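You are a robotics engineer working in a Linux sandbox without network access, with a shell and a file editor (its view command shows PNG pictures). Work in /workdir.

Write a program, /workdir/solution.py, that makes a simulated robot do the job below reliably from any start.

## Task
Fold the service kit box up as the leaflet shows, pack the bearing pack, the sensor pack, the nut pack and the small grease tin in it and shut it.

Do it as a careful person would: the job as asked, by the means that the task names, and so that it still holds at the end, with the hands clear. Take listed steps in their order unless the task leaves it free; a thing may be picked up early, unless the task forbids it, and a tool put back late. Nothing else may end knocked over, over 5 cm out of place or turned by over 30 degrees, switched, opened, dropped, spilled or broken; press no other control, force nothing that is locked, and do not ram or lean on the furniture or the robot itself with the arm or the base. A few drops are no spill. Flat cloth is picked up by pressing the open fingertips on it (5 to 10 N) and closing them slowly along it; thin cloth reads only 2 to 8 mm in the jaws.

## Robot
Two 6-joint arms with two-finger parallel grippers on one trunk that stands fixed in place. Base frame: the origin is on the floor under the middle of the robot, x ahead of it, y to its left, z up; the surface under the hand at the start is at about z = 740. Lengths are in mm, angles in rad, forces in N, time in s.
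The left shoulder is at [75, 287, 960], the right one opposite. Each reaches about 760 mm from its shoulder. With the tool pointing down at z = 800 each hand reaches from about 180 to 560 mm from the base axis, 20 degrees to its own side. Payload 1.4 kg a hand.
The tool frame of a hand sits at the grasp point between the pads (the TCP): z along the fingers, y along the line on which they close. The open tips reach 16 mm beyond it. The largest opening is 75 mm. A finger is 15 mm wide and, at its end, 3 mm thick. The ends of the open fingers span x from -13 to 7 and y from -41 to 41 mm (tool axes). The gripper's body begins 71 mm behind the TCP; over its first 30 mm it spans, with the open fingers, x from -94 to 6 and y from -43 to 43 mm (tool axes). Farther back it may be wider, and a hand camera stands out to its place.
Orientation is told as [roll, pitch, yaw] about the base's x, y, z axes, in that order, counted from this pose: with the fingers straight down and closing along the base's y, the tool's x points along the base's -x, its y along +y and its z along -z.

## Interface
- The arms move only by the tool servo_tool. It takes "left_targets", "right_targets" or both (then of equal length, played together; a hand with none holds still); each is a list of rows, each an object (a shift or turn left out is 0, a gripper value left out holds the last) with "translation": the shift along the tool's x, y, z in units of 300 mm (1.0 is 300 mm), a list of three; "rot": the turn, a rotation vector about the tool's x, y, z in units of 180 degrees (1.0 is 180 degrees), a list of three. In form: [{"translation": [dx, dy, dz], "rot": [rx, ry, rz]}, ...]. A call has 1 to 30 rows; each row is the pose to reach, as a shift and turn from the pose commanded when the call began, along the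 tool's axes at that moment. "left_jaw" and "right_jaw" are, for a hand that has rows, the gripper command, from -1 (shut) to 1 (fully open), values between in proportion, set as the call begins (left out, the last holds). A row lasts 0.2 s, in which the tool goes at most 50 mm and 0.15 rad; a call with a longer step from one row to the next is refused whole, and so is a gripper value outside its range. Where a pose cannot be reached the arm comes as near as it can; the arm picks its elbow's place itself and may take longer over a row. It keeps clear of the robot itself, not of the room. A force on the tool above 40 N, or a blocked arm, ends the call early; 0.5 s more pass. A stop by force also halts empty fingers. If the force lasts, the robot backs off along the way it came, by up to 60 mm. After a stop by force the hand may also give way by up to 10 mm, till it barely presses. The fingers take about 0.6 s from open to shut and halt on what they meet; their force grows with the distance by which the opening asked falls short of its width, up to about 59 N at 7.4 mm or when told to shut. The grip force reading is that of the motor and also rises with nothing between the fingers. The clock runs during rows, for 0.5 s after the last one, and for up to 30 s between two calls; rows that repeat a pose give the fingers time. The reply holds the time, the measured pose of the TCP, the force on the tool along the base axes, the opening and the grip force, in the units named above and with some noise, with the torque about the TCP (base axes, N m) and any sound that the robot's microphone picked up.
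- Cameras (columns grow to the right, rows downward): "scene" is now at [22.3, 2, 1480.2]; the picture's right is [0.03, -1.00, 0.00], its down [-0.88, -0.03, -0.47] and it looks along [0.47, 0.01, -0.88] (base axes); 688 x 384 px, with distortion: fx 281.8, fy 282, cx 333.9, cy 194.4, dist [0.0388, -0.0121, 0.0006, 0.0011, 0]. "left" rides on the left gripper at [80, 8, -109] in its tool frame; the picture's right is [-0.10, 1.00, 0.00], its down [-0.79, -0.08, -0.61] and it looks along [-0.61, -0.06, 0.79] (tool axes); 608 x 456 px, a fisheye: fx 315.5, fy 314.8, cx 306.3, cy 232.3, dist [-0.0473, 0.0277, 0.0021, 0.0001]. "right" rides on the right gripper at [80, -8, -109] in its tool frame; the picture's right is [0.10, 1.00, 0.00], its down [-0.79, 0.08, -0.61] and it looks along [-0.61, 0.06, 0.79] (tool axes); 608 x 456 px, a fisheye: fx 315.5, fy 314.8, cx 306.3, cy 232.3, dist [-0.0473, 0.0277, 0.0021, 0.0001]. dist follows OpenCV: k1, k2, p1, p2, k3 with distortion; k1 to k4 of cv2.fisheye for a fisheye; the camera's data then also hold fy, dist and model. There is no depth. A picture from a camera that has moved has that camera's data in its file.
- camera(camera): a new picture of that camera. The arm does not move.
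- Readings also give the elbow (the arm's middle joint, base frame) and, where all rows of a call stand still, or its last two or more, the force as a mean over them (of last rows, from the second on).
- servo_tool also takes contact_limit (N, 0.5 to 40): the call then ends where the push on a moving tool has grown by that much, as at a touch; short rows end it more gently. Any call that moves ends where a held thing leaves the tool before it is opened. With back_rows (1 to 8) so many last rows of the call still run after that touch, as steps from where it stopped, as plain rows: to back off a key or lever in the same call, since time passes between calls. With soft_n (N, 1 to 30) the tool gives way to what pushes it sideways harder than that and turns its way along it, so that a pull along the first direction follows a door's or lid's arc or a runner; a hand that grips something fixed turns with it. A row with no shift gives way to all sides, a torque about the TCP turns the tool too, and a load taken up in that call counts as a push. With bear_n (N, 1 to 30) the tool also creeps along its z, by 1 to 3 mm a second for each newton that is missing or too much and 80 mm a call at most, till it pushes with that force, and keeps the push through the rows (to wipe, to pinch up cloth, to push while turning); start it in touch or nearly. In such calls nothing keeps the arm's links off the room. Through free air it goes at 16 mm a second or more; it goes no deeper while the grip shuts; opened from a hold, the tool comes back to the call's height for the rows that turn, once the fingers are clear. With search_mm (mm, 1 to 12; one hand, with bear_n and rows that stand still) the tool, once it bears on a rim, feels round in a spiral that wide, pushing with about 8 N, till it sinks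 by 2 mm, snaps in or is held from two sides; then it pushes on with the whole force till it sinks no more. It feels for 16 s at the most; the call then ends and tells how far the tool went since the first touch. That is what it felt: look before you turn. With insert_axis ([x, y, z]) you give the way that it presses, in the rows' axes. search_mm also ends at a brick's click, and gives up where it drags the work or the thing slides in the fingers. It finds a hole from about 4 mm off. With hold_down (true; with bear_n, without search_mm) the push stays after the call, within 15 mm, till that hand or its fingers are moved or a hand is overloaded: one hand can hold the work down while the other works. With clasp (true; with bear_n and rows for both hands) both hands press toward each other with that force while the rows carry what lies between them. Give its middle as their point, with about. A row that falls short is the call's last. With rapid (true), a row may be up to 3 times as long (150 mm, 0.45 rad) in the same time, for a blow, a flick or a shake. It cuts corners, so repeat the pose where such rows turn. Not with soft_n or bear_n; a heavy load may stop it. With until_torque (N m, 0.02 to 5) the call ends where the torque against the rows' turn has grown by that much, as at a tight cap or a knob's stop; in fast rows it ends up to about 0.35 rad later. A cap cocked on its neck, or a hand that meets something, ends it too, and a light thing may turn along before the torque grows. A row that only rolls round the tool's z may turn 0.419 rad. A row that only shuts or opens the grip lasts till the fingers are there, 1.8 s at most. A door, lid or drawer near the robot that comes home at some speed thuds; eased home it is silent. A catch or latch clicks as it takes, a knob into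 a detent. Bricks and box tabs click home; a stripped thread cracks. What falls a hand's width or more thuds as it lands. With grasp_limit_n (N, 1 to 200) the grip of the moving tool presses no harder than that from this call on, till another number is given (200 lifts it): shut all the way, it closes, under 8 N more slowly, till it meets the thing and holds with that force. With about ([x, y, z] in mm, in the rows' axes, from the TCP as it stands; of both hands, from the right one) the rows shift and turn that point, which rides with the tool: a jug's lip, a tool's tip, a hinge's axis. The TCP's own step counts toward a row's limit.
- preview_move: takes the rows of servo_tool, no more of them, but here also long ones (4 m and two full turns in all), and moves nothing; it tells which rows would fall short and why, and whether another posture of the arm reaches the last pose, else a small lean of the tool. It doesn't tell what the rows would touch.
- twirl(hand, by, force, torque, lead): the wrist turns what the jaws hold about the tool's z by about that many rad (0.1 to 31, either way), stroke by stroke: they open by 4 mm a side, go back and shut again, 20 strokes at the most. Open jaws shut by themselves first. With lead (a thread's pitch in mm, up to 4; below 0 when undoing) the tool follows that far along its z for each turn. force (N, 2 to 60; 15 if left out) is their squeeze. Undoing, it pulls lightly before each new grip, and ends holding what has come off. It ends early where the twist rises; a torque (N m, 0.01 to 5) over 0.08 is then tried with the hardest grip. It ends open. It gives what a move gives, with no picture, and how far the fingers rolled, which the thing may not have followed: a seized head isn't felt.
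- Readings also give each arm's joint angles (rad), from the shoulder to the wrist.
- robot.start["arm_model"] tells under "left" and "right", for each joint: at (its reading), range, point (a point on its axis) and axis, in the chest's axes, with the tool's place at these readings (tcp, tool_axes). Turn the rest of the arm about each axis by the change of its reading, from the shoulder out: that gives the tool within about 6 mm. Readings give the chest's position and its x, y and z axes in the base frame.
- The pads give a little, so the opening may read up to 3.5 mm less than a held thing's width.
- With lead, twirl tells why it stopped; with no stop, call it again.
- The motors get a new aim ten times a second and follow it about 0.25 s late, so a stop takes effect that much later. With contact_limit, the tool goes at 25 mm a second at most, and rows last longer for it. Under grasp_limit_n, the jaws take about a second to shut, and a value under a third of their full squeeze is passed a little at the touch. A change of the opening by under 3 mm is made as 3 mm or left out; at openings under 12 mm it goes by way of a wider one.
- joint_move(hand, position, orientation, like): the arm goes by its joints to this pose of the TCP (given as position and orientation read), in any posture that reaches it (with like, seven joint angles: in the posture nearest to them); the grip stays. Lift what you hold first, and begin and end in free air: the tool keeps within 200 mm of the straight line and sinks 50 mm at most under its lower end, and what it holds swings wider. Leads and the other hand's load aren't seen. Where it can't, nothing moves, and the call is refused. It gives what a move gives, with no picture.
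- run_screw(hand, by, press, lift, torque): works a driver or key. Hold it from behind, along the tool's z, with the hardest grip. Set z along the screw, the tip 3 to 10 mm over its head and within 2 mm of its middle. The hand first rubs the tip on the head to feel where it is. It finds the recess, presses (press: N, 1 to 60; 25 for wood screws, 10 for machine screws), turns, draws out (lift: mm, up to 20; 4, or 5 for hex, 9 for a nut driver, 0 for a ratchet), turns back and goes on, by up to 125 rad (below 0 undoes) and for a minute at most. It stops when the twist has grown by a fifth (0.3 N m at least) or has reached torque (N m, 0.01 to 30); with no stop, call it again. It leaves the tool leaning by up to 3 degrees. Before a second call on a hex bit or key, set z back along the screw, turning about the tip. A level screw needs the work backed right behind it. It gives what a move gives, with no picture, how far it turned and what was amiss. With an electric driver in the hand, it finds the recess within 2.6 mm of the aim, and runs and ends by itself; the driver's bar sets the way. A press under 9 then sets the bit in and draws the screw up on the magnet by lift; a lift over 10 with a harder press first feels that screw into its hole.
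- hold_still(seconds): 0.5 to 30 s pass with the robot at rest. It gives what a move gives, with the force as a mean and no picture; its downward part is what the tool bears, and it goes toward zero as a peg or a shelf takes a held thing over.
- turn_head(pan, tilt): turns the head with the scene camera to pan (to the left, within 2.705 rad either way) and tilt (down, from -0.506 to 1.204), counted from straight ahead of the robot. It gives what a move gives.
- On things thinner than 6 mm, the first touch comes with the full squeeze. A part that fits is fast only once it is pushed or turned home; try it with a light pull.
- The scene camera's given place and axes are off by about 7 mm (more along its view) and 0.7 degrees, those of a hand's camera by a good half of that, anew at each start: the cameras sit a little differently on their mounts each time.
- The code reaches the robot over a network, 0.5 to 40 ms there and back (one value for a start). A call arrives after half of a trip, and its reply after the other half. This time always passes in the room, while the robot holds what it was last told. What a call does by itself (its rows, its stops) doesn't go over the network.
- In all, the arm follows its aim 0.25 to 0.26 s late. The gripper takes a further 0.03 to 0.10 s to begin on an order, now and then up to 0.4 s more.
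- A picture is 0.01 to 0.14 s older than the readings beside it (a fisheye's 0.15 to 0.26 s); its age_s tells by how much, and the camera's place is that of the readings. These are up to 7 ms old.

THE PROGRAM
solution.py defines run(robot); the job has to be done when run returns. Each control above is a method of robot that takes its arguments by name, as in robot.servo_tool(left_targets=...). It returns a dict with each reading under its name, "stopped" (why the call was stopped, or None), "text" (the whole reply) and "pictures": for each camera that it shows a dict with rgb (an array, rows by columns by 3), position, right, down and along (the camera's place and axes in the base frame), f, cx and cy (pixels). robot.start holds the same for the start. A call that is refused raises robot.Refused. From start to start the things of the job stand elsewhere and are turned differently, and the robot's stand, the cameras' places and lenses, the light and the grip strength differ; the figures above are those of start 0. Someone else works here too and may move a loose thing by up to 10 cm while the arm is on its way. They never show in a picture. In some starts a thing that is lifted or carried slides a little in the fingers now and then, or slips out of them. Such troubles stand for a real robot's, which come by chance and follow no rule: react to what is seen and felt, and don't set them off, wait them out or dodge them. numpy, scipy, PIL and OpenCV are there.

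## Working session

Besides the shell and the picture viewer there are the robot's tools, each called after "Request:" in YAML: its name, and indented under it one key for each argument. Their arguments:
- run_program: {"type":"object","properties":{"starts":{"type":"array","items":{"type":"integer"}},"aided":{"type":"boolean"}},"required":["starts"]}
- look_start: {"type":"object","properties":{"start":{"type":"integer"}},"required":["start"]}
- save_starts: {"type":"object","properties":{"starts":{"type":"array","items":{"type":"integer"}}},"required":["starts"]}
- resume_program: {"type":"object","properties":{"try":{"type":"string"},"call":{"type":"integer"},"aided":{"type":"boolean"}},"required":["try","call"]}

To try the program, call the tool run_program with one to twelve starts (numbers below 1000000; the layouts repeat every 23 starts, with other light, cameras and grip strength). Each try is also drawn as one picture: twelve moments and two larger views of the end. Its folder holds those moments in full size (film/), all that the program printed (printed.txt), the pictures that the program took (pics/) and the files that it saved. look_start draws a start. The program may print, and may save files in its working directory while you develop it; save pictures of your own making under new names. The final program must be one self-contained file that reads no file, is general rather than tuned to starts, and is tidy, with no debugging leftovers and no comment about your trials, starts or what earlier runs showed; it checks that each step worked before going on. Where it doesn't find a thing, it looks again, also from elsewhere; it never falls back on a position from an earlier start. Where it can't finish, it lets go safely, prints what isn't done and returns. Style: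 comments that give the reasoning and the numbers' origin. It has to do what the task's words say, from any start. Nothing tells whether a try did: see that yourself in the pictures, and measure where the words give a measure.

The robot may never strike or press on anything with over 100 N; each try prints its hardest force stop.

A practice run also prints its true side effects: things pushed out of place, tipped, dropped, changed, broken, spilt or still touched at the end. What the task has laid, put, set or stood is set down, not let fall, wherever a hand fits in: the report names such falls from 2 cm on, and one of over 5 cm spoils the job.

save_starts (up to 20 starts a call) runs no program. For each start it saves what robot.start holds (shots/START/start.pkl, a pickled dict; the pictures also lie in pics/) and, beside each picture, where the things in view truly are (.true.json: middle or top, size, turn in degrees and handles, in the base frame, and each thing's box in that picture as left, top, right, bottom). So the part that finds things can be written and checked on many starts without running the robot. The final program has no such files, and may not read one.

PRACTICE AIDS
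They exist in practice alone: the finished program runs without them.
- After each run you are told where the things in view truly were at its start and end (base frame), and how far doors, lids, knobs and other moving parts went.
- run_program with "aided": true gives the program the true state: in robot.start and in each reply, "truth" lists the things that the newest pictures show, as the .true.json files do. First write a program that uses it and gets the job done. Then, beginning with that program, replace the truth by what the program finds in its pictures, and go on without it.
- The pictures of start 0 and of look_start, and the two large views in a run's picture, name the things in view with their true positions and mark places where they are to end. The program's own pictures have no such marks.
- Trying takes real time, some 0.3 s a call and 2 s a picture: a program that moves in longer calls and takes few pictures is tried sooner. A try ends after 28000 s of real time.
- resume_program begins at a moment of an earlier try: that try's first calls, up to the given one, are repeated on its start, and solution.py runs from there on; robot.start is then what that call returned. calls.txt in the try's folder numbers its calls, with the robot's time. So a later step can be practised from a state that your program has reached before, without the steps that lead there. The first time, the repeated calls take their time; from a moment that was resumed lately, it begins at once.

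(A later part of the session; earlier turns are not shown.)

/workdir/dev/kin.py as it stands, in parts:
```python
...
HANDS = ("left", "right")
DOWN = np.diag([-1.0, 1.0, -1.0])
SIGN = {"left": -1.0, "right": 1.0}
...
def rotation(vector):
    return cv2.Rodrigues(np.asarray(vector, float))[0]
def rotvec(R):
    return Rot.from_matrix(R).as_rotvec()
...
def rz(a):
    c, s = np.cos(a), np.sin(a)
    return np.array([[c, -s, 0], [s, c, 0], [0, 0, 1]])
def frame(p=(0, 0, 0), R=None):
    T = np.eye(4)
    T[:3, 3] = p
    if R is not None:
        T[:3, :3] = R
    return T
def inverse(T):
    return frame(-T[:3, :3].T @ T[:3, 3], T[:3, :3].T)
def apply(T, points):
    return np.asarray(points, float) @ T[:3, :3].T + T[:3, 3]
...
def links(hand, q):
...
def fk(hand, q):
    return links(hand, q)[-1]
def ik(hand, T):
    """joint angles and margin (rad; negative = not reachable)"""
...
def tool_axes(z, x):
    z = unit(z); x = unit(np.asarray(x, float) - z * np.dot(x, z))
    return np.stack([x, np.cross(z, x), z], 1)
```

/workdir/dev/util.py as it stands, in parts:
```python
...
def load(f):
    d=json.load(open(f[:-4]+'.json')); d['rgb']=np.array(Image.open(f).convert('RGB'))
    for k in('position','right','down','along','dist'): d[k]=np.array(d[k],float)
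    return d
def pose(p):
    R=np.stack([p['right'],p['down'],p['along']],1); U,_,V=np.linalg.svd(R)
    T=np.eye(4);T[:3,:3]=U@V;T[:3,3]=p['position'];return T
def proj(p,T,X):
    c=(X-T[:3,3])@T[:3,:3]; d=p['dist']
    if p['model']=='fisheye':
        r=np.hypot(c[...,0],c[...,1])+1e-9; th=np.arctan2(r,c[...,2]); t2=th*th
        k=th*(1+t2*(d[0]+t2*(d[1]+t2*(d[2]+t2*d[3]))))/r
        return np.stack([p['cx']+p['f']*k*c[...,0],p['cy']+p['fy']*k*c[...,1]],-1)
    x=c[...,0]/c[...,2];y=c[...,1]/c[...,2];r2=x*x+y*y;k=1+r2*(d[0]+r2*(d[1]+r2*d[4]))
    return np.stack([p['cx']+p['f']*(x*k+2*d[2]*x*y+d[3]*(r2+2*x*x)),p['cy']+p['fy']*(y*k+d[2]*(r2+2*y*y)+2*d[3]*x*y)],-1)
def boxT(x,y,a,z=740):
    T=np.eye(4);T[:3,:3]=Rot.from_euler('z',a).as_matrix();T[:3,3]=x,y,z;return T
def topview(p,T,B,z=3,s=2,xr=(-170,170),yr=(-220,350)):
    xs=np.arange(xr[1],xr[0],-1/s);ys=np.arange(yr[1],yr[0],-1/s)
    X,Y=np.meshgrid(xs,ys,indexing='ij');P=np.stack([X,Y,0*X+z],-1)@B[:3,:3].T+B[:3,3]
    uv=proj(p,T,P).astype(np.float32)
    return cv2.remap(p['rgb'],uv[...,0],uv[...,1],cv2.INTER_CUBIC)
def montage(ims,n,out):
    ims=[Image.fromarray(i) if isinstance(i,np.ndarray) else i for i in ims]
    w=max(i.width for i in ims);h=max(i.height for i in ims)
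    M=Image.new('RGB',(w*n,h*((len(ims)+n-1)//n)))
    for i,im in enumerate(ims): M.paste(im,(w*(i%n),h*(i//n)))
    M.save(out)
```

```bash
cd /workdir/dev; cat > fit0.py <<'E'
from util import *
from kin import *
from scipy.optimize import least_squares,minimize
from scipy.ndimage import map_coordinates
HALF=[(0,-183),(35,-183),(35,-185),(70,-185),(70,-183),(88,-183),(88,-134),(90,-131),(134,-131),(142,-112),(142.5,-73),(142.5,73),(142,112),(134,130),(94,130),(87,131),(87,133),(101,139),(115,155),(126,180),(126,250),(87,265),(87,270.4),(82,270.4),(72,314),(0,314)]
def outline(H,step=4):
    P=np.array(list(H)+[(-x,y) for x,y in H[::-1][1:-1]],float);pts=[];N=[]
    for a,b in zip(P,np.roll(P,-1,0)):
        L=np.linalg.norm(b-a)
        if L<8: continue
        n=int(L/step);t=(b-a)/L
        for s in np.linspace(3,L-3,n): pts.append(a+t*s);N.append([t[1],-t[0]])
    return np.array(pts),np.array(N)
def cardness(rgb):
    f=cv2.GaussianBlur(rgb.astype(np.float32),(0,0),0.7)
    c=np.clip((f[...,0]-f[...,1]*0.9)/(f[...,0]+f[...,1]+1)*8,-1,1)
    dark=cv2.dilate((f.max(2)<85).astype(np.uint8),np.ones((5,5)))>0
    return c,dark
def samp(im,uv,o=1): return map_coordinates(im,[uv[...,1],uv[...,0]],order=o,cval=0)
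def delta(x,c): return frame(c+x[:3])@frame(R=rotation(x[3:]/200))@frame(-c)
def fit(p,T,B,piv,H=HALF):
    c,dark=cardness(p['rgb']);c=c*~dark
    P,N=outline(H)
    W=lambda Q,z:apply(B,np.c_[Q,z+0*Q[:,0]])
    x=np.zeros(6)
    for sg in(12,5,2):
        cb=cv2.GaussianBlur(c,(0,0),sg);I=W(P-N*sg*1.2,2);O=W(P+N*sg*1.2,2)
        f=lambda x:-(samp(cb,proj(p,delta(x,piv)@T,I))-samp(cb,proj(p,delta(x,piv)@T,O))).mean()+2e-4*(x[:3]**2).sum()+2e-5*(x[3:]**2).sum()
        x=minimize(f,x,method='Powell',options=dict(xtol=0.05,ftol=1e-4)).x
    f3=cv2.GaussianBlur(p['rgb'].astype(np.float32),(0,0),0.6);g=f3[...,0]-f3[...,1]
    for it in range(4):
        C=delta(x,piv)@T;cam=apply(inverse(B),C[:3,3])
        z=np.where(((cam[:2]-P)*N).sum(1)>0,0,3.)
        X=W(P,z);uv=proj(p,C,X);t=proj(p,C,W(P+N[:,::-1]*[1,-1]*.1,z))-uv;n=t[:,::-1]*[1,-1];n/=np.linalg.norm(n,axis=1)[:,None]
        n*=np.sign(((proj(p,C,W(P+N*.1,z))-uv)*n).sum(1))[:,None]
        s=np.arange(-6,6.01,0.25);U=uv[:,None]+s[None,:,None]*n[:,None]
        G=-np.gradient(samp(g,U,3),axis=1)*4;k=G.argmax(1)
        ok=(G.max(1)>12)&(samp(dark*1.,U).max(1)==0)&(U.min((1,2))>2)&(U[...,0].max(1)<605)&(U[...,1].max(1)<453)&(k>0)&(k<48)
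        tg=uv+s[k][:,None]*n
        r=least_squares(lambda x:((proj(p,delta(x,piv)@T,X[ok])-tg[ok])*n[ok]).sum(1),x,loss='cauchy',f_scale=0.7);x=r.x
    return delta(x,piv)@T,x,np.median(np.abs(r.fun)),ok,tg,z
if __name__=='__main__':
    tp=json.load(open('../truth_pose.json'));B=boxT(*tp[1])
    log=pickle.load(open('../runs/006_start1/log.pkl','rb'));out=[];tv=[]
    for h,Tc,r in log[1:]:
        p=r['pictures'][h];T=pose(p);piv=np.array(r[h+'_position'])
        C,x,e,ok,tg,z=fit(p,T,B,piv)
        print(h,x[:3].round(1),np.degrees(x[3:]/200).round(1),round(e,2),ok.sum())
        out.append((h,r,C,e,ok.sum()))
        im=topview(p,C,B,s=3).astype(float);im[im.max(2)<80]=np.nan;tv.append(im.astype(np.float16)) if e<0.8 and len(tv)<14 else 0
    pickle.dump(out,open('cal1.pkl','wb'))
    m=np.nan_to_num(np.nanmedian(np.array(tv).astype(np.float32),0)).astype(np.uint8).copy()
    Q=np.array(list(HALF)+[(-x,y) for x,y in HALF[::-1]],float)
    cv2.polylines(m,[np.int32(np.c_[350-Q[:,1],170-Q[:,0]]*3)],True,(255,0,255),1)
    Image.fromarray(m).save('../pics/m1.png')
E
time python3 fit0.py 2>&1 | grep -v Warn
```

```text
  m=np.nan_to_num(np.nanmedian(np.array(tv).astype(np.float32),0)).astype(np.uint8).copy()
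left [ 2.7  6.3 -1.4] [ 0.6 -0.6  3. ] 0.53 255
left [-1.6  9.9 -3.5] [0.1 1.6 2.3] 0.25 227
left [-0.1  8.1 -3.8] [0.5 1.3 2.3] 0.5 211
left [ 9.   1.9 -1.8] [0.7 1.7 2.3] 0.48 207
left [ 0.5  9.5 -0.5] [-0.  -0.4  2.6] 0.58 196
left [ 0.6  6.4 -1.3] [-0.5  1.5  3. ] 0.5 219
left [ 3.2 12.8  0.3] [-0.7  0.8  2.9] 0.27 124
left [ 3.5  6.7 -0.4] [0.8 0.7 2.7] 0.48 183
left [-4.   2.9  2.6] [ 0.3 -1.4  2.9] 0.5 190
left [1.  7.7 0.3] [-0.   1.2  2.6] 0.28 153
left [-1.7  4.  -4. ] [0.5 0.4 2.3] 0.5 176
left [ 3.5  9.4 -0.7] [-0.2  0.1  3. ] 0.49 188
left [-2.5  9.9 -1.2] [0.6 0.2 2.1] 0.28 276
left [ 2.   5.8 -5.3] [ 0.9 -1.4  3.9] 0.49 149
left [-0.9 10.5 -3.8] [-0.2 -0.7  3.8] 0.43 165
left [ 4.3 11.8  0.5] [-1.5  0.3  2.2] 0.26 98
right [  6.6 -16.8   3.4] [-5.   1.5  0.3] 0.51 293
right [  1.6 -14.9   1.4] [-3.4  2.8  0.8] 0.48 277
right [  1.7 -12.2  -6.1] [-4.2  2.3  0.5] 0.27 165
right [  9.8 -19.3  -4.6] [-5.5  1.3  0.2] 0.5 169
right [  1.2 -14.5  -6.7] [-5.3  2.1  0.6] 0.63 204
right [  0.1 -17.5  -0.8] [-3.8  2.   0.5] 0.49 206
right [  4.5 -10.4  -0.6] [-4.5  2.1  0.2] 0.26 230
right [  2.  -17.6  -8.1] [-4.7  1.5  0.3] 0.23 164
right [-1.8 -5.8  0.9] [-4.3  2.6  0.4] 0.52 272
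right [ 3.9 -1.  -1.3] [-4.4  3.2  0.4] 0.52 152
right [  6.  -21.3 -10.1] [-4.8  1.6  0.1] 0.48 255
right [  5.4 -21.2  -3.9] [-4.7  1.6  0.8] 0.26 131
right [ 2.  -4.4  0.7] [-4.4  2.1  0.4] 0.48 314
right [ 9.  -5.7 -4.2] [-2.9  2.9  0.3] 0.5 202
right [ -1.3 -17.1  -8.3] [-3.8  2.9  0.3] 0.51 258
right [ 0.8 -3.2  3.1] [-2.9  3.3  0.8] 0.51 246
real	0m16.702s
user	0m14.683s
sys	0m2.561s
```

View /workdir/pics/m1.png

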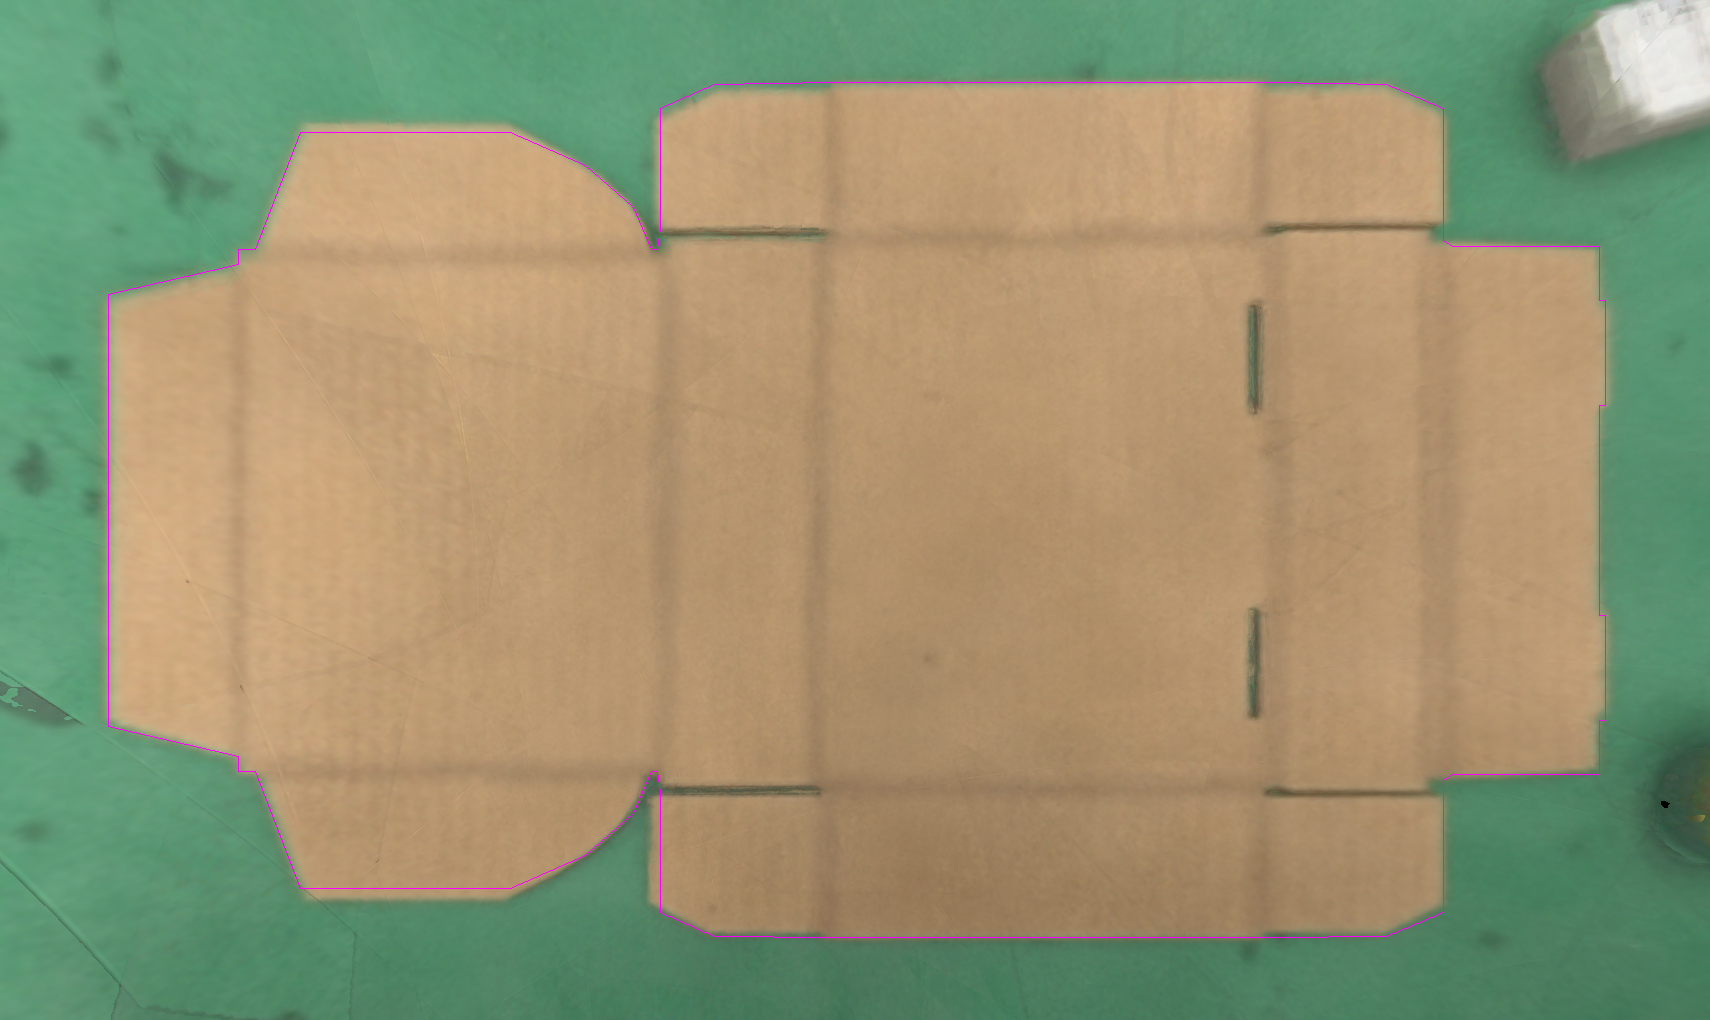

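```bash
cd /workdir/dev; cat > fit1.py <<'E'
from fit0 import *
import fit0
tp=json.load(open('../truth_pose.json'));B=boxT(*tp[1])
out=pickle.load(open('cal1.pkl','rb'))
H=[(0,-183),(35,-183),(35,-185),(70,-185),(70,-183),(88,-183),(88,-134),(93,-131.5),(132,-131.5),(141,-112),(141,-73.2),(142.9,-73.2),(142.9,73.2),(141,73.2),(141,112),(132,130.5),(94,130.5),(87,131),(87,133),(101,139),(114,153),(123,168),(129,182),(129,249),(87,265),(87,270.4),(80,270.4),(70,313.7),(0,313.7)]
H=np.array(H,float)
for it in range(3):
    P,N=outline(H);res=[[] for _ in P];new=[]
    for h,r,C,e,n in out:
        p=r['pictures'][h];T=pose(p);piv=np.array(r[h+'_position'])
        C,x,e,ok,tg,z=fit(p,T,B,piv,H);new.append((h,r,C,e,ok.sum()))
        W=lambda Q:apply(B,np.c_[Q,z]);uv=proj(p,C,W(P));J=np.stack([proj(p,C,W(P+d))-uv for d in([1,0],[0,1])],2)
        d=np.linalg.solve(J,(tg-uv)[...,None])[...,0]
        for i in np.where(ok)[0]: res[i].append(d[i]@N[i])
    print(np.median([o[3] for o in new]))
    m=np.array([np.median(v) if len(v)>2 else np.nan for v in res]);Q=P+N*m[:,None];Q[:,0]=abs(Q[:,0]);Pa=P.copy();Pa[:,0]=abs(Pa[:,0])
    for i in range(len(H)-1):
        a,b=H[i],H[i+1];L=np.linalg.norm(b-a)
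        if L<8: continue
        t=(b-a)/L;nn=np.array([t[1],-t[0]]);s=(Pa-a)@t;sel=(abs((Pa-a)@nn)<1e-3)&(s>0)&(s<L)&~np.isnan(m)
        if sel.sum()<3: continue
        c=np.polyfit(s[sel],m[sel],1);print(a,b,'off',np.polyval(c,[0,L]).round(1),sel.sum())
    break
pickle.dump(new,open('cal1.pkl','wb'))
tv=[]
for h,r,C,e,n in new:
    im=topview(r['pictures'][h],C,B,s=4,xr=(-150,150),yr=(-195,325),z=3).astype(np.float32);im[im.max(2)<60]=np.nan
    if n>195: tv.append(np.concatenate([im[:600],im[::-1][:600]]).astype(np.float16))
tv=np.array(tv).reshape(-1,600,2080,3)
m=np.concatenate([np.nan_to_num(np.nanmedian(tv[:,i:i+100].astype(np.float32),0)) for i in range(0,600,100)]).astype(np.uint8).copy()
cv2.polylines(m,[np.int32(np.c_[325-H[:,1],150-H[:,0]]*4)],False,(255,0,255),1)
Image.fromarray(m).save('../pics/m1.png')
E
time python3 fit1.py 2>&1 | grep -v Warn
cat > fit2.py <<'E'
from fit0 import *
out=pickle.load(open('cal1.pkl','rb'))
for hand in HANDS:
    D=[(np.delete(r[h+'_joint angles'],2),frame(r[h+'_position'],Rot.from_euler('xyz',r[h+'_orientation']).as_matrix()@DOWN),pose(r['pictures'][h]),C,n) for h,r,C,e,n in out if h==hand]
    def grav(q):
        L=links(hand,q);ms=[(1,[0,0,130],1.2),(2,[120,0,50],1.0),(3,[40,0,0],.5),(5,[70,0,0],.9)];t=np.zeros(6)
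        for j in range(1,6):
            ax=L[j][:3,[2,1,1,1,2,0][j]]*[1,1,1,1,-SIGN[hand],SIGN[hand]][j]
            for k,c,m in ms:
                if k>=j: t[j]+=ax@np.cross(apply(L[k],c)-L[j][:3,3],[0,0,-m*9.81e-3])
        return t
    for mode in ('off+cam','+grav','+base'):
        def res(x):
            R=[]
            for q,W,T,C,n in D:
                qq=q+x[:6]/100+(grav(q)*x[12:18]/100 if mode!='off+cam' else 0)
                F=fk(hand,qq)@inverse(fk(hand,q))@W
                if mode=='+base': F=delta(x[18:24],np.array([60,-300*SIGN[hand],960]))@F
                Cm=F@inverse(W)@T@frame(x[6:9],rotation(x[9:12]/200))
                tip=inverse(T)@W
                R.append(np.r_[(Cm@tip-C@tip)[:3,3],rotvec(Cm[:3,:3]@C[:3,:3].T)*200])
            return np.r_[np.ravel(R),x*np.r_[[.2]*6,[.3]*3,[.7]*3,[.3]*6,[.3]*6]]
        r=least_squares(res,np.zeros(24));R=r.fun[:-24].reshape(-1,6)
        print(hand,mode,'rms',R.std(0).round(2),'\n   off deg',np.degrees(r.x[:6]/100),'cam',r.x[6:12],'g',r.x[12:18],r.x[18:])
        if mode=='+grav': print(R.round(1))
E
python3 fit2.py
```

```text
0.2519571418228437
[   0. -183.] [  35. -183.] off [-0.3 -0.2] 16
[  35. -185.] [  70. -185.] off [0.8 0.1] 16
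[  70. -183.] [  88. -183.] off [-0.5 -0.5] 8
[  88. -183.] [  88. -134.] off [-1.6  1.2] 24
[  93.  -131.5] [ 132.  -131.5] off [0.4 0.3] 18
[ 132.  -131.5] [ 141. -112.] off [-0.6  0.1] 10
[ 141. -112.] [141.  -73.2] off [0.2 0. ] 18
[142.9 -73.2] [142.9  73.2] off [ 0.1 -0.2] 72
[141.   73.2] [141. 112.] off [-0.3 -0.3] 18
[141. 112.] [132.  130.5] off [ 0.  -0.3] 10
[132.  130.5] [ 94.  130.5] off [2.2 2.1] 18
[ 87. 133.] [101. 139.] off [-1.2 -0.5] 6
[101. 139.] [114. 153.] off [-0.4 -0.1] 8
[114. 153.] [123. 168.] off [-0.4 -0. ] 8
[123. 168.] [129. 182.] off [-0.2  0.8] 6
[129. 182.] [129. 249.] off [0.8 0.5] 32
[129. 249.] [ 87. 265.] off [-0.7 -0.7] 22
[ 80.  270.4] [ 70.  313.7] off [ 2.  -0.1] 22
[ 70.  313.7] [  0.  313.7] off [-0.4 -0.3] 34
left off+cam rms [1.42 1.85 1.1  0.72 0.96 1.15] 
   off deg [-0.57 -0.17  0.83 -0.41  0.5   2.  ] cam [ 3.72 -1.32 -2.07 -1.12 -0.2  -0.87] g [0. 0. 0. 0. 0. 0.] [0. 0. 0. 0. 0. 0.]
left +grav rms [1.19 1.66 1.08 0.82 0.93 1.15] 
   off deg [-0.56 -0.51 -0.09 -0.37  0.54  2.04] cam [ 3.83 -1.89 -1.35 -1.09 -0.26 -0.91] g [ 0.    0.04  0.36  1.38 -0.08  0.  ] [0. 0. 0. 0. 0. 0.]
[[-1.9  0.1  0.2 -0.1 -0.6 -0.9]
 [-0.2 -0.5 -0.2 -0.2 -0.9  0.8]
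 [-0.7 -1.3  0.3 -0.4 -0.8  0.2]
 [-2.1  0.4 -0.6 -0.3 -1.5 -0.2]
 [ 0.2 -0.9 -0.1  1.1  0.7  0.4]
 [ 0.3 -0.1 -1.5  1.9 -0.5  1.6]
 [-1.  -1.6 -1.   0.8  0.2 -0.2]
 [-0.9  1.3 -0.3 -1.2 -1.4  0.5]
 [ 1.1  3.6 -2.3  0.3  1.5  0.6]
 [-0.6  1.8 -0.6 -0.2 -0.8  1.1]
 [ 0.9  2.6  0.5 -0.6  0.9  0.7]
 [-0.2 -1.6  0.5 -0.4 -0.7 -0.4]
 [ 1.5 -1.9  0.3 -0.3 -0.3  2. ]
 [-1.4  1.   2.4 -1.6  1.4 -2.4]
 [ 2.2 -2.4  1.7  0.   1.  -1.9]
 [-1.3 -1.2  0.2  0.6 -0.3  1.3]]
left +base rms [1.17 1.12 0.94 0.67 0.96 1.08] 
   off deg [ 0.11 -0.9   0.84 -0.59  0.2   2.7 ] cam [ 4.65 -2.23 -0.36 -1.36 -0.24 -1.07] g [-0.    0.14  0.38  1.1   1.42  0.  ] [ 5.15  2.29 -0.66 -0.74 -3.42 -0.04]
right off+cam rms [1.89 3.99 1.95 1.49 1.21 0.94] 
   off deg [-1.37  3.02 -4.47  6.11  0.68 -1.61] cam [ 8.35 -1.03 -2.66 -0.1  -0.11 -1.44] g [0. 0. 0. 0. 0. 0.] [0. 0. 0. 0. 0. 0.]
right +grav rms [1.5  3.41 1.7  2.21 0.93 0.94] 
   off deg [-1.34  4.47 -1.4   6.05  0.74 -1.53] cam [ 8.22 -1.9  -1.77 -0.39 -0.37 -1.61] g [ 0.   -0.25 -1.28  3.04 -0.28  0.  ] [0. 0. 0. 0. 0. 0.]
[[-2.6  1.1 -0.5  0.9  0.9  0.7]
 [-1.6 -6.9 -1.5  2.5 -0.8 -1.1]
 [-3.7 -0.6 -0.7 -2.9 -0.1 -1.2]
 [-2.   4.7  2.7 -1.5  1.9 -0.5]
 [-1.  -0.2 -0.4 -3.4  0.3 -2.4]
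 [-0.2 -0.5 -2.   3.7 -0.7 -2.3]
 [-3.2  4.8 -0.6  1.  -0.6  0. ]
 [-1.6  3.5  0.7 -2.4 -0.2 -0. ]
 [ 0.2 -3.   0.9  3.2 -2.3  0. ]
 [-0.5 -4.4 -3.1  0.3 -0.2 -0.2]
 [ 0.6  3.1  3.7 -0.7 -1.  -0.2]
 [-0.3  3.7 -1.3  2.3 -0.4 -1.8]
 [-2.  -2.9  1.   3.4 -0.9  0.2]
 [ 2.   1.3 -1.7  1.4 -0.9 -2. ]
 [ 0.3 -2.7  0.6 -1.1 -1.4 -1. ]
 [-2.5 -3.4 -1.1 -0.  -1.1 -1.7]]
right +base rms [1.18 0.89 0.69 0.55 0.64 0.84] 
   off deg [ 0.24  1.84 -0.64  4.52  0.06 -0.04] cam [ 6.3  -0.29 -2.23 -0.55 -0.13 -0.99] g [-0.   -0.01 -0.14  1.34  0.95 -0.  ] [15.71 -1.5   0.49 -0.58 -4.13  0.09]
real	0m20.192s
user	0m19.175s
sys	0m1.806s
```

View /workdir/pics/m1.png

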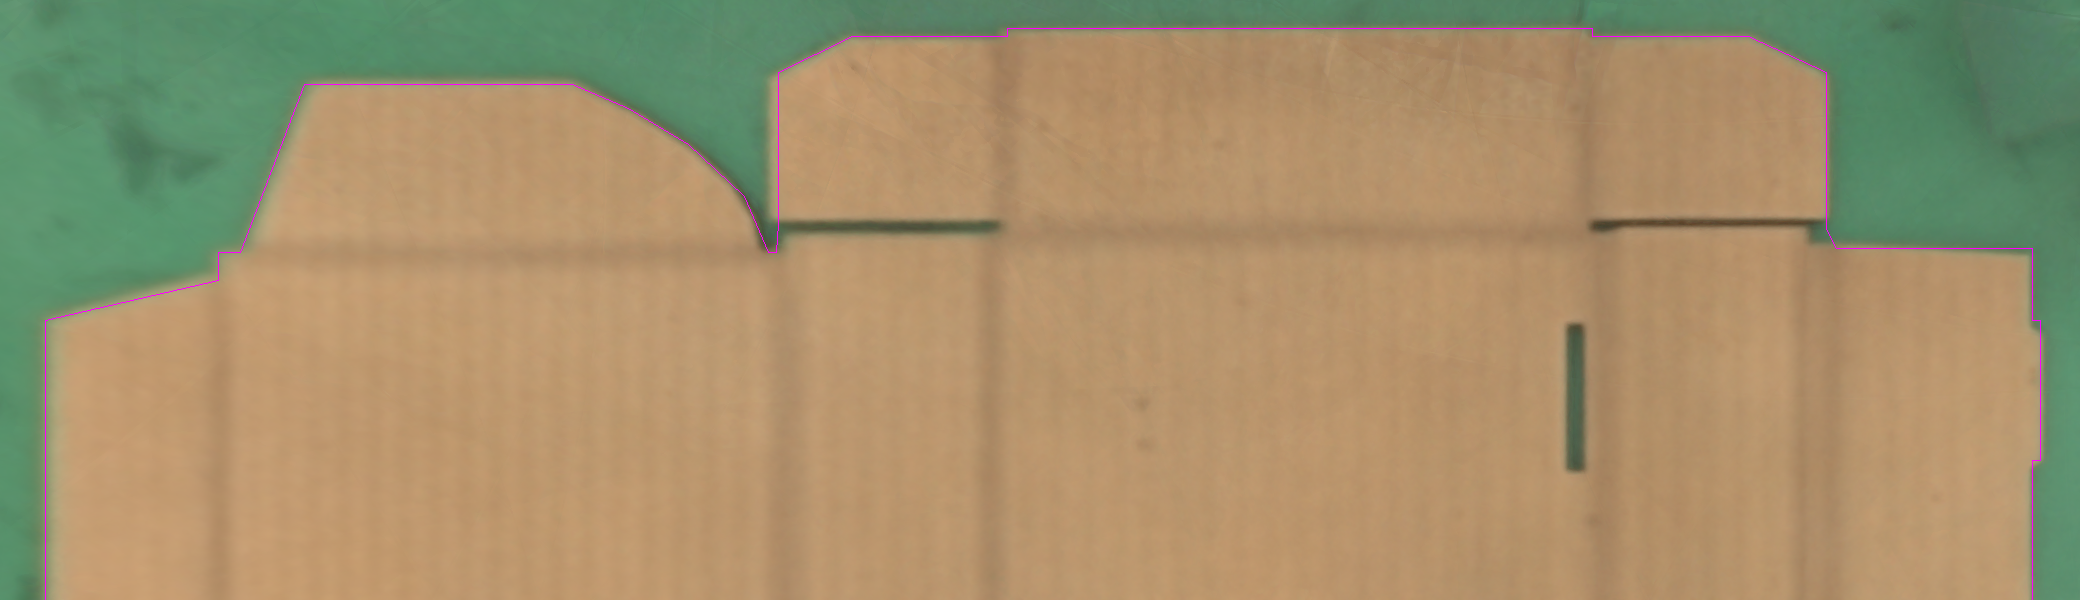

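```bash
cd /workdir/dev; cat > exp.py <<'E'
import pickle
def run(robot):
    s=robot.start
    def rd(r,h): return frame(r[h+'_position'],Rot.from_euler('xyz',r[h+'_orientation']).as_matrix()@DOWN)
    cmd={h:rd(s,h) for h in HANDS}
    log=[]
    def mv(h,T,**k):
        q0=ik(h,cmd[h])[0];q1,m=ik(h,T)
        print(h,m)
        n=int(max(np.linalg.norm(T[:3,3]-cmd[h][:3,3])/30,np.abs(q1-q0).sum()/0.13))+1
        P=[fk(h,q0+(q1-q0)*(i+1)/n) for i in range(n)]+[T]*3
        while P:
            I=inverse(cmd[h]);rows=[dict(translation=list((I@p)[:3,3]/300),rot=list(rotvec((I@p)[:3,:3])/np.pi)) for p in P[:30]]
            r=robot.servo_tool(**{h+'_targets':rows},**k)
            cmd[h]=P[:30][-1];P=P[30:]
            if r['stopped'] or [k for k in r if 'reach' in k]: print(r['text']); cmd[h]=rd(r,h); return r
        return r
    def cam(r,h):
        r=dict(r);r["pictures"]=robot.camera(camera=h)["pictures"];log.append((h,r))
    mv('left',frame([400,200,900],DOWN))
    r=mv('right',frame([400,60,950],tool_axes([0,1,0.3],[0,0,-1])))
    cam(r,'right')
    r=mv('left',frame([400,180,900],rz(-1.57)@DOWN));cam(r,'right')
    r=mv('left',frame([400,180,900],rz(-1.57)@DOWN),left_jaw=-1);cam(r,'right');cam(r,'left')
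    r=mv('left',frame([400,180,900],rz(0.8)@DOWN));cam(r,'right')
    r=mv('left',frame([400,180,900],rz(0.8)@DOWN),left_jaw=1);cam(r,'right');cam(r,'left')
    pickle.dump(log,open('log.pkl','wb'))
E
cat kin.py exp.py > ../solution.py
```

```text
(no output)
```

Request:
run_program:
  starts: [1]

```text
start 1: the program ran to its end; ended at 25 s after 14 calls; force stops 0; side effects: none; picture: runs/007_start1/film.png
truly, at the start (base frame, mm): service kit box middle [389.0, 69.0, 741.0], turned -3.0 degrees; bearing pack middle [422.0, -259.0, 749.0], turned 171.0 degrees; service kit box inside top [389.0, 71.0, 743.0], turned -3.0 degrees; sensor pack middle [522.0, -142.0, 749.0], turned 13.0 degrees; nut pack middle [259.0, -225.0, 749.0], turned 166.0 degrees; small grease tin middle [281.0, -153.0, 749.0], turned -7.0 degrees; service kit box left side middle [272.0, 75.0, 741.0], turned to 0.0 degrees (shut 90.0, open 0.0); service kit box left front ear middle [267.0, -28.0, 741.0], turned to -0.0 degrees (shut 90.0, open 0.0); service kit box left back ear middle [277.0, 176.0, 741.0], turned to 0.0 degrees (shut 90.0, open 0.0); service kit box front wall middle [384.0, -33.0, 741.0], turned to -0.0 degrees (shut 90.0, open 0.0); service kit box wall top middle [383.0, -62.0, 741.0], turned to -0.0 degrees (shut 90.0, open 0.0); service kit box back wall middle [394.0, 171.0, 741.0], turned to -0.0 degrees (shut 90.0, open 0.0); service kit box inner wall middle [382.0, -90.0, 741.0], turned to -0.0 degrees (shut 90.0, open 0.0); service kit box left lid wing middle [292.0, 276.0, 741.0], turned to 0.0 degrees (shut 90.0, open 0.0); service kit box right side middle [506.0, 64.0, 741.0], turned to 0.0 degrees (shut 90.0, open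 0.0); service kit box right front ear middle [501.0, -39.0, 741.0], turned to -0.0 degrees (shut 90.0, open 0.0)
truly, at the end (base frame, mm): service kit box middle [389.0, 69.0, 741.0], turned -3.0 degrees; bearing pack middle [422.0, -259.0, 749.0], turned 171.0 degrees; service kit box inside top [389.0, 71.0, 743.0], turned -3.0 degrees; sensor pack middle [522.0, -142.0, 749.0], turned 13.0 degrees; nut pack middle [259.0, -225.0, 749.0], turned 166.0 degrees; small grease tin middle [281.0, -153.0, 749.0], turned -7.0 degrees; service kit box back wall middle [394.0, 171.0, 741.0], turned to -0.0 degrees (shut 90.0, open 0.0); service kit box lid middle [399.0, 268.0, 741.0], turned to 0.0 degrees (shut 90.0, open 0.0); service kit box right back ear middle [511.0, 165.0, 741.0], turned to 0.0 degrees (shut 90.0, open 0.0); service kit box right side middle [506.0, 64.0, 741.0], turned to 0.0 degrees (shut 90.0, open 0.0); service kit box left back ear middle [277.0, 176.0, 741.0], turned to 0.0 degrees (shut 90.0, open 0.0); service kit box right lid wing middle [505.0, 266.0, 741.0], turned to 0.0 degrees (shut 90.0, open 0.0); service kit box right front ear middle [501.0, -39.0, 741.0], turned to -0.0 degrees (shut 90.0, open 0.0); service kit box left lid wing middle [292.0, 276.0, 741.0], turned to 0.0 degrees (shut 90.0, open 0.0); service kit box left side middle [272.0, 75.0, 741.0], turned to 0.0 degrees (shut 90.0, open 0.0); service kit box front wall middle [384.0, -33.0, 741.0], turned to -0.0 degrees (shut 90.0, open 0.0)
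truly, parts that move: service kit box left side turns from 90 (shut) to 0 (open) degrees: 0 at the start, 0 to 0 on the way, 0 at the end; service kit box left front ear turns from 90 (shut) to 0 (open) degrees: -0 at the start, -0 to -0 on the way, -0 at the end; service kit box left back ear turns from 90 (shut) to 0 (open) degrees: 0 at the start, 0 to 0 on the way, 0 at the end; service kit box front wall turns from 90 (shut) to 0 (open) degrees: -0 at the start, -0 to -0 on the way, -0 at the end; service kit box wall top turns from 90 (shut) to 0 (open) degrees: -0 at the start, -0 to -0 on the way, -0 at the end; service kit box back wall turns from 90 (shut) to 0 (open) degrees: -0 at the start, -0 to -0 on the way, -0 at the end; service kit box inner wall turns from 90 (shut) to 0 (open) degrees: -0 at the start, -0 to -0 on the way, -0 at the end; service kit box left lid wing turns from 90 (shut) to 0 (open) degrees: 0 at the start, 0 to 0 on the way, 0 at the end
left 0.40388562012504137
right -0.3919640991736766
time_s: 13.0
left_position: [397.0, 198.9, 900.4]
left_orientation: [0.002, 0.003, 0.0]
left_contact_force: [-0.1, 0.1, 0.3]
left_torque: [0.0, -0.01, -0.02]
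left_opening: 75.0
left_gripper_force: 0.0
left_joint angles: [0.26, 0.506, 0.0, 1.506, 1.133, 1.571, 0.258]
left_elbow: [203.1, 261.9, 1191.0]
right_position: [458.4, 54.3, 951.2]
right_orientation: [2.347, -1.295, -0.97]
right_contact_force: [0.8, -0.3, 0.2]
right_torque: [-0.03, 0.05, 0.0]
right_opening: 75.0
right_gripper_force: 0.0
right_joint angles: [0.463, 0.77, 0.0, 2.025, -1.524, 0.698, 0.433]
right_elbow: [242.0, -209.1, 1150.1]
right hand out of reach, approached as far as the arm can: row 13 (row 13: joint 4 at its end (1 is at the shoulder); short by 5.0 mm and 0.035 rad)
right joints allow a turn about the tool's z of: [1.396, -0.349]
chest position: [0.2, 0.0, 960.1]
chest axes: [[1.0, 0.0, 0.0], [0.0, 1.0, 0.0], [0.0, 0.0, 1.0]]
head pan, tilt: [0.044, 1.147]
left 0.4401312598038838
left 0.4401312598038838
left 0.4339386721032077
left 0.4339386721032077
```

```bash
cd /workdir/dev; python3 -c "
from util import *
log=pickle.load(open('../runs/007_start1/log.pkl','rb'))
montage([r['pictures'][h]['rgb'][::-1,::-1] for h,r in log],4,'../pics/m1.png')
"
```

```text
(no output)
```

View /workdir/pics/m1.png

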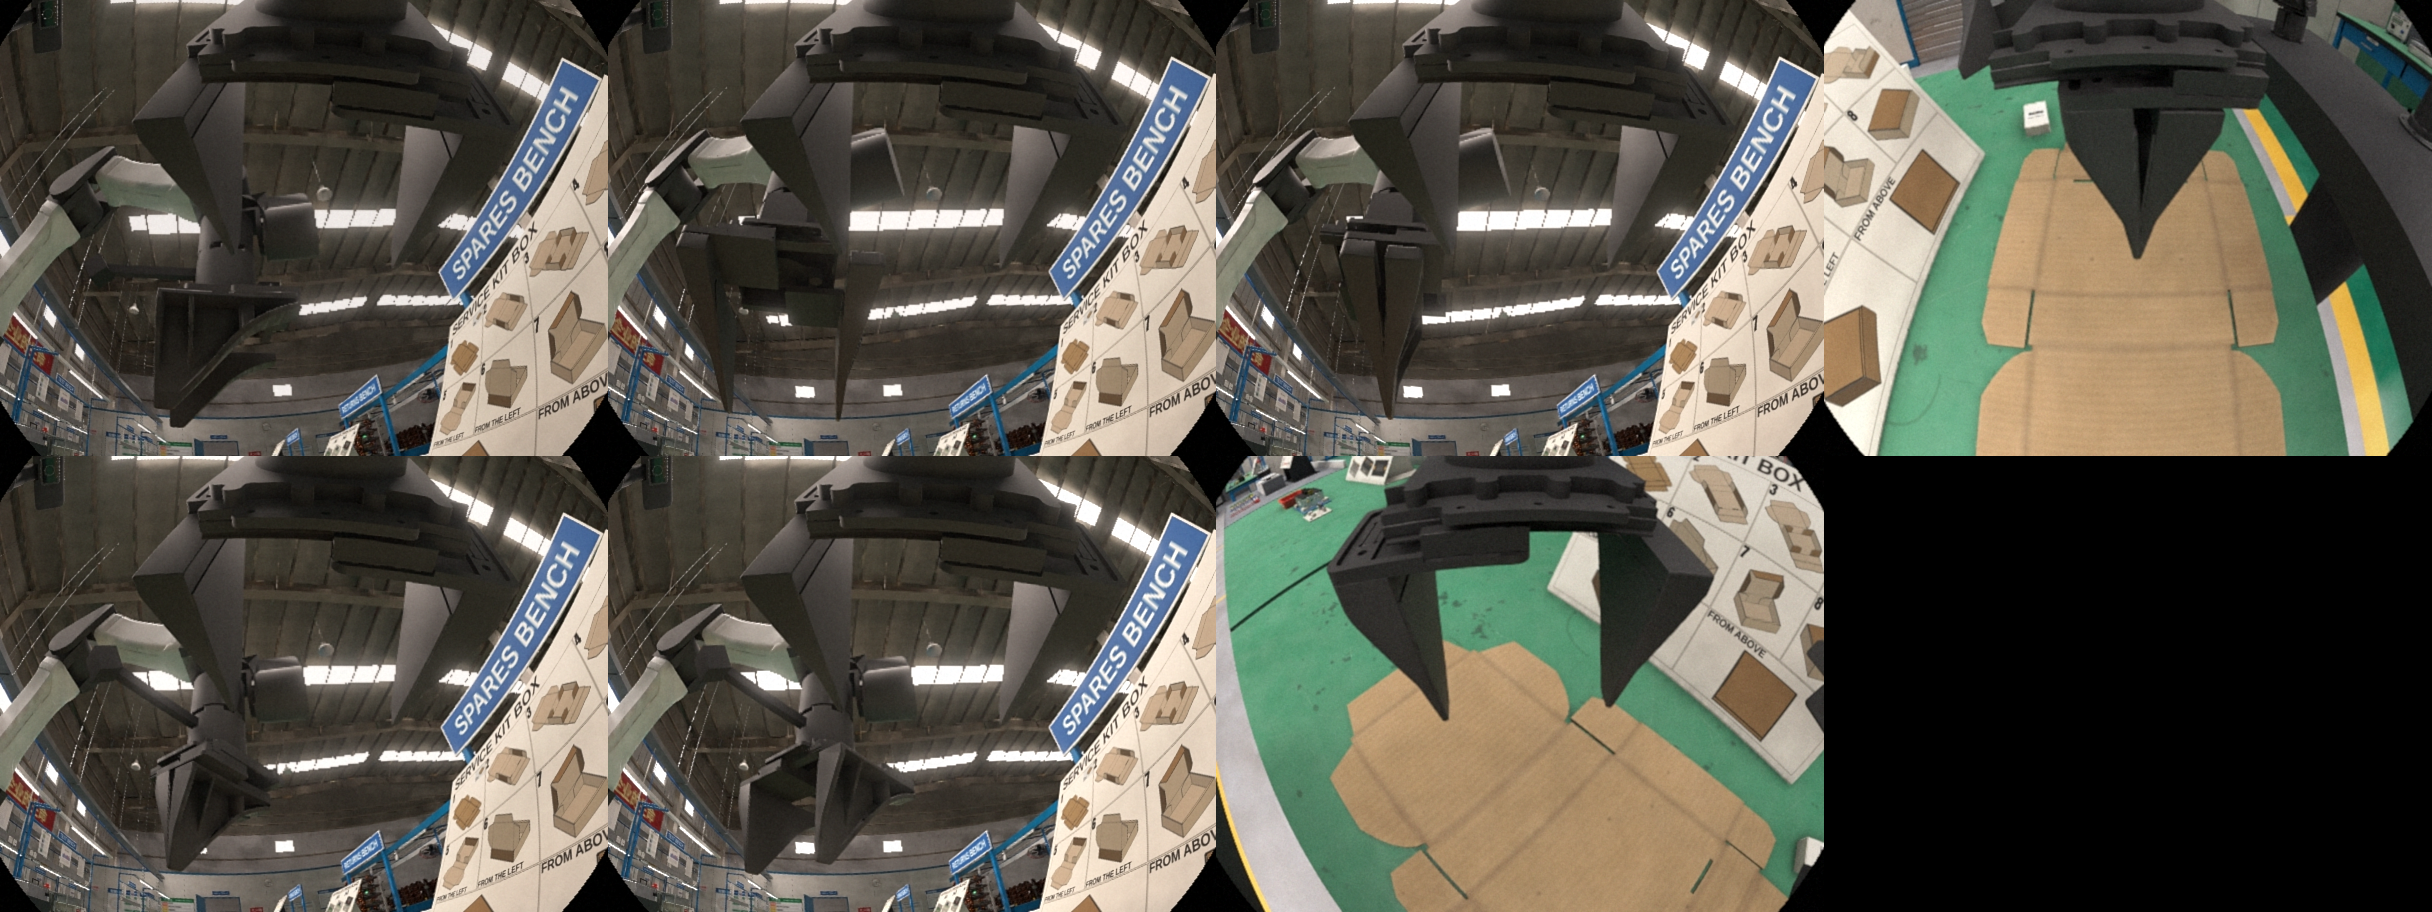

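```bash
cd /workdir/dev; python3 -c "
from util import *
from kin import *
log=pickle.load(open('../runs/007_start1/log.pkl','rb'))
ims=[]
def grid(im,x0,y0,s):
    im=(255*(im/255.)**0.55).astype(np.uint8).copy()
    return im
for k,mode in((0,'y'),(1,'x'),(2,'x')):
    h,r=log[k];p=r['pictures'][h];W=frame(r['left_position'],Rot.from_euler('xyz',r['left_orientation']).as_matrix()@DOWN)
    a,z=np.meshgrid(np.arange(-120,110,1/3),np.arange(-170,50,1/3))
    P=np.stack([a,0*a-40,z],-1) if mode=='y' else np.stack([0*a,a,z],-1)
    uv=proj(p,pose(p),apply(W,P)).astype(np.float32)
    im=grid(cv2.remap(p['rgb'],uv[...,0],uv[...,1],cv2.INTER_CUBIC),0,0,0)
    im[::60,::6]=(255,255,0);im[::6,::60]=(255,255,0)
    ims.append(im)
montage(ims,3,'../pics/m1.png')
"
```

```text
(no output)
```

View /workdir/pics/m1.png

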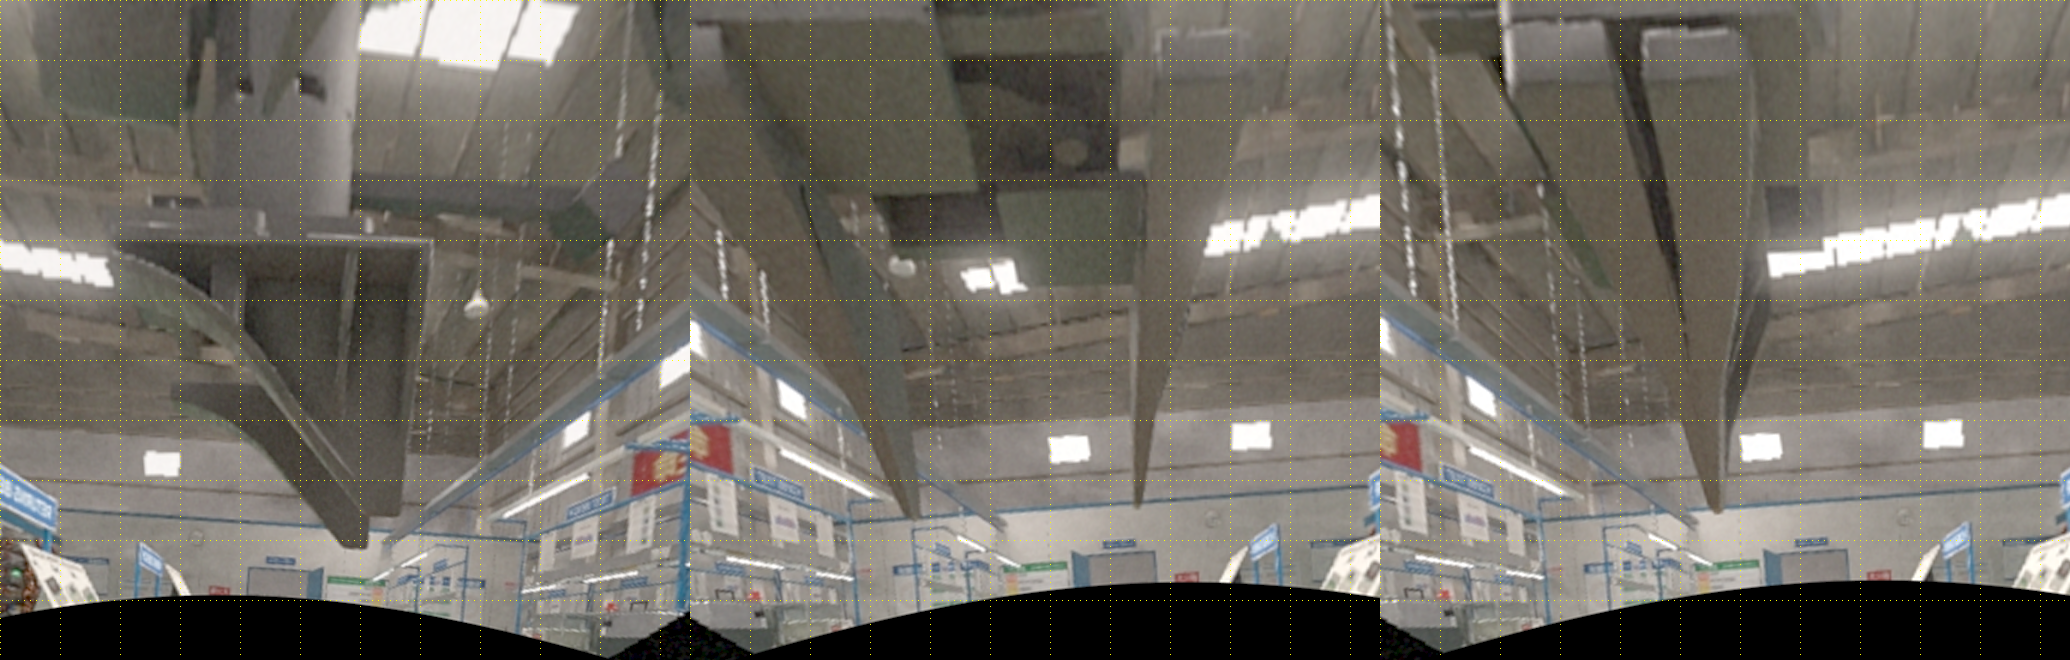

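```bash
cd /workdir/dev; cat > tips.py <<'E'
from util import *
from kin import *
ims=[]
for s in (0,1,2,12,7,9):
  d=pickle.load(open(f'../shots/{s}/start.pkl','rb'))
  for h in HANDS:
    p=d['pictures'][h];W=frame(d[h+'_position'],Rot.from_euler('xyz',d[h+'_orientation']).as_matrix()@DOWN)
    for sg in(-1,1):
        P=np.array([[6,37.5*sg,16],[6,40*sg,16],[-6,37.5*sg,16],[6,37.5*sg,-20],[6,47*sg,-20],[-30,37.5*sg,-20]])
        uv=proj(p,pose(p),apply(W,P));c=uv[0].round().astype(int)+[0,25]
        im=cv2.resize((255*(p['rgb'][c[1]-45:c[1]+45,c[0]-45:c[0]+45]/255)**.7).astype(np.uint8),None,fx=3,fy=3,interpolation=cv2.INTER_CUBIC)
        for u in uv: cv2.circle(im,tuple(np.int32((u-c+45.5)*3)),2,(255,0,0),-1)
        ims.append(im)
montage(ims,8,'../pics/m1.png')
log=pickle.load(open('../runs/006_start1/log.pkl','rb'));print([t['name'] for t in log[3][2]['truth']])
E
python3 tips.py
```

```text
['service kit box', 'bearing pack', 'service kit box inside', 'sensor pack', 'nut pack', 'small grease tin', 'service kit box left side', 'service kit box left back ear', 'service kit box back wall', 'service kit box left front ear', 'service kit box front wall', 'service kit box left lid wing', 'service kit box lid', 'service kit box wall top', 'service kit box right side', 'service kit box right back ear']
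```

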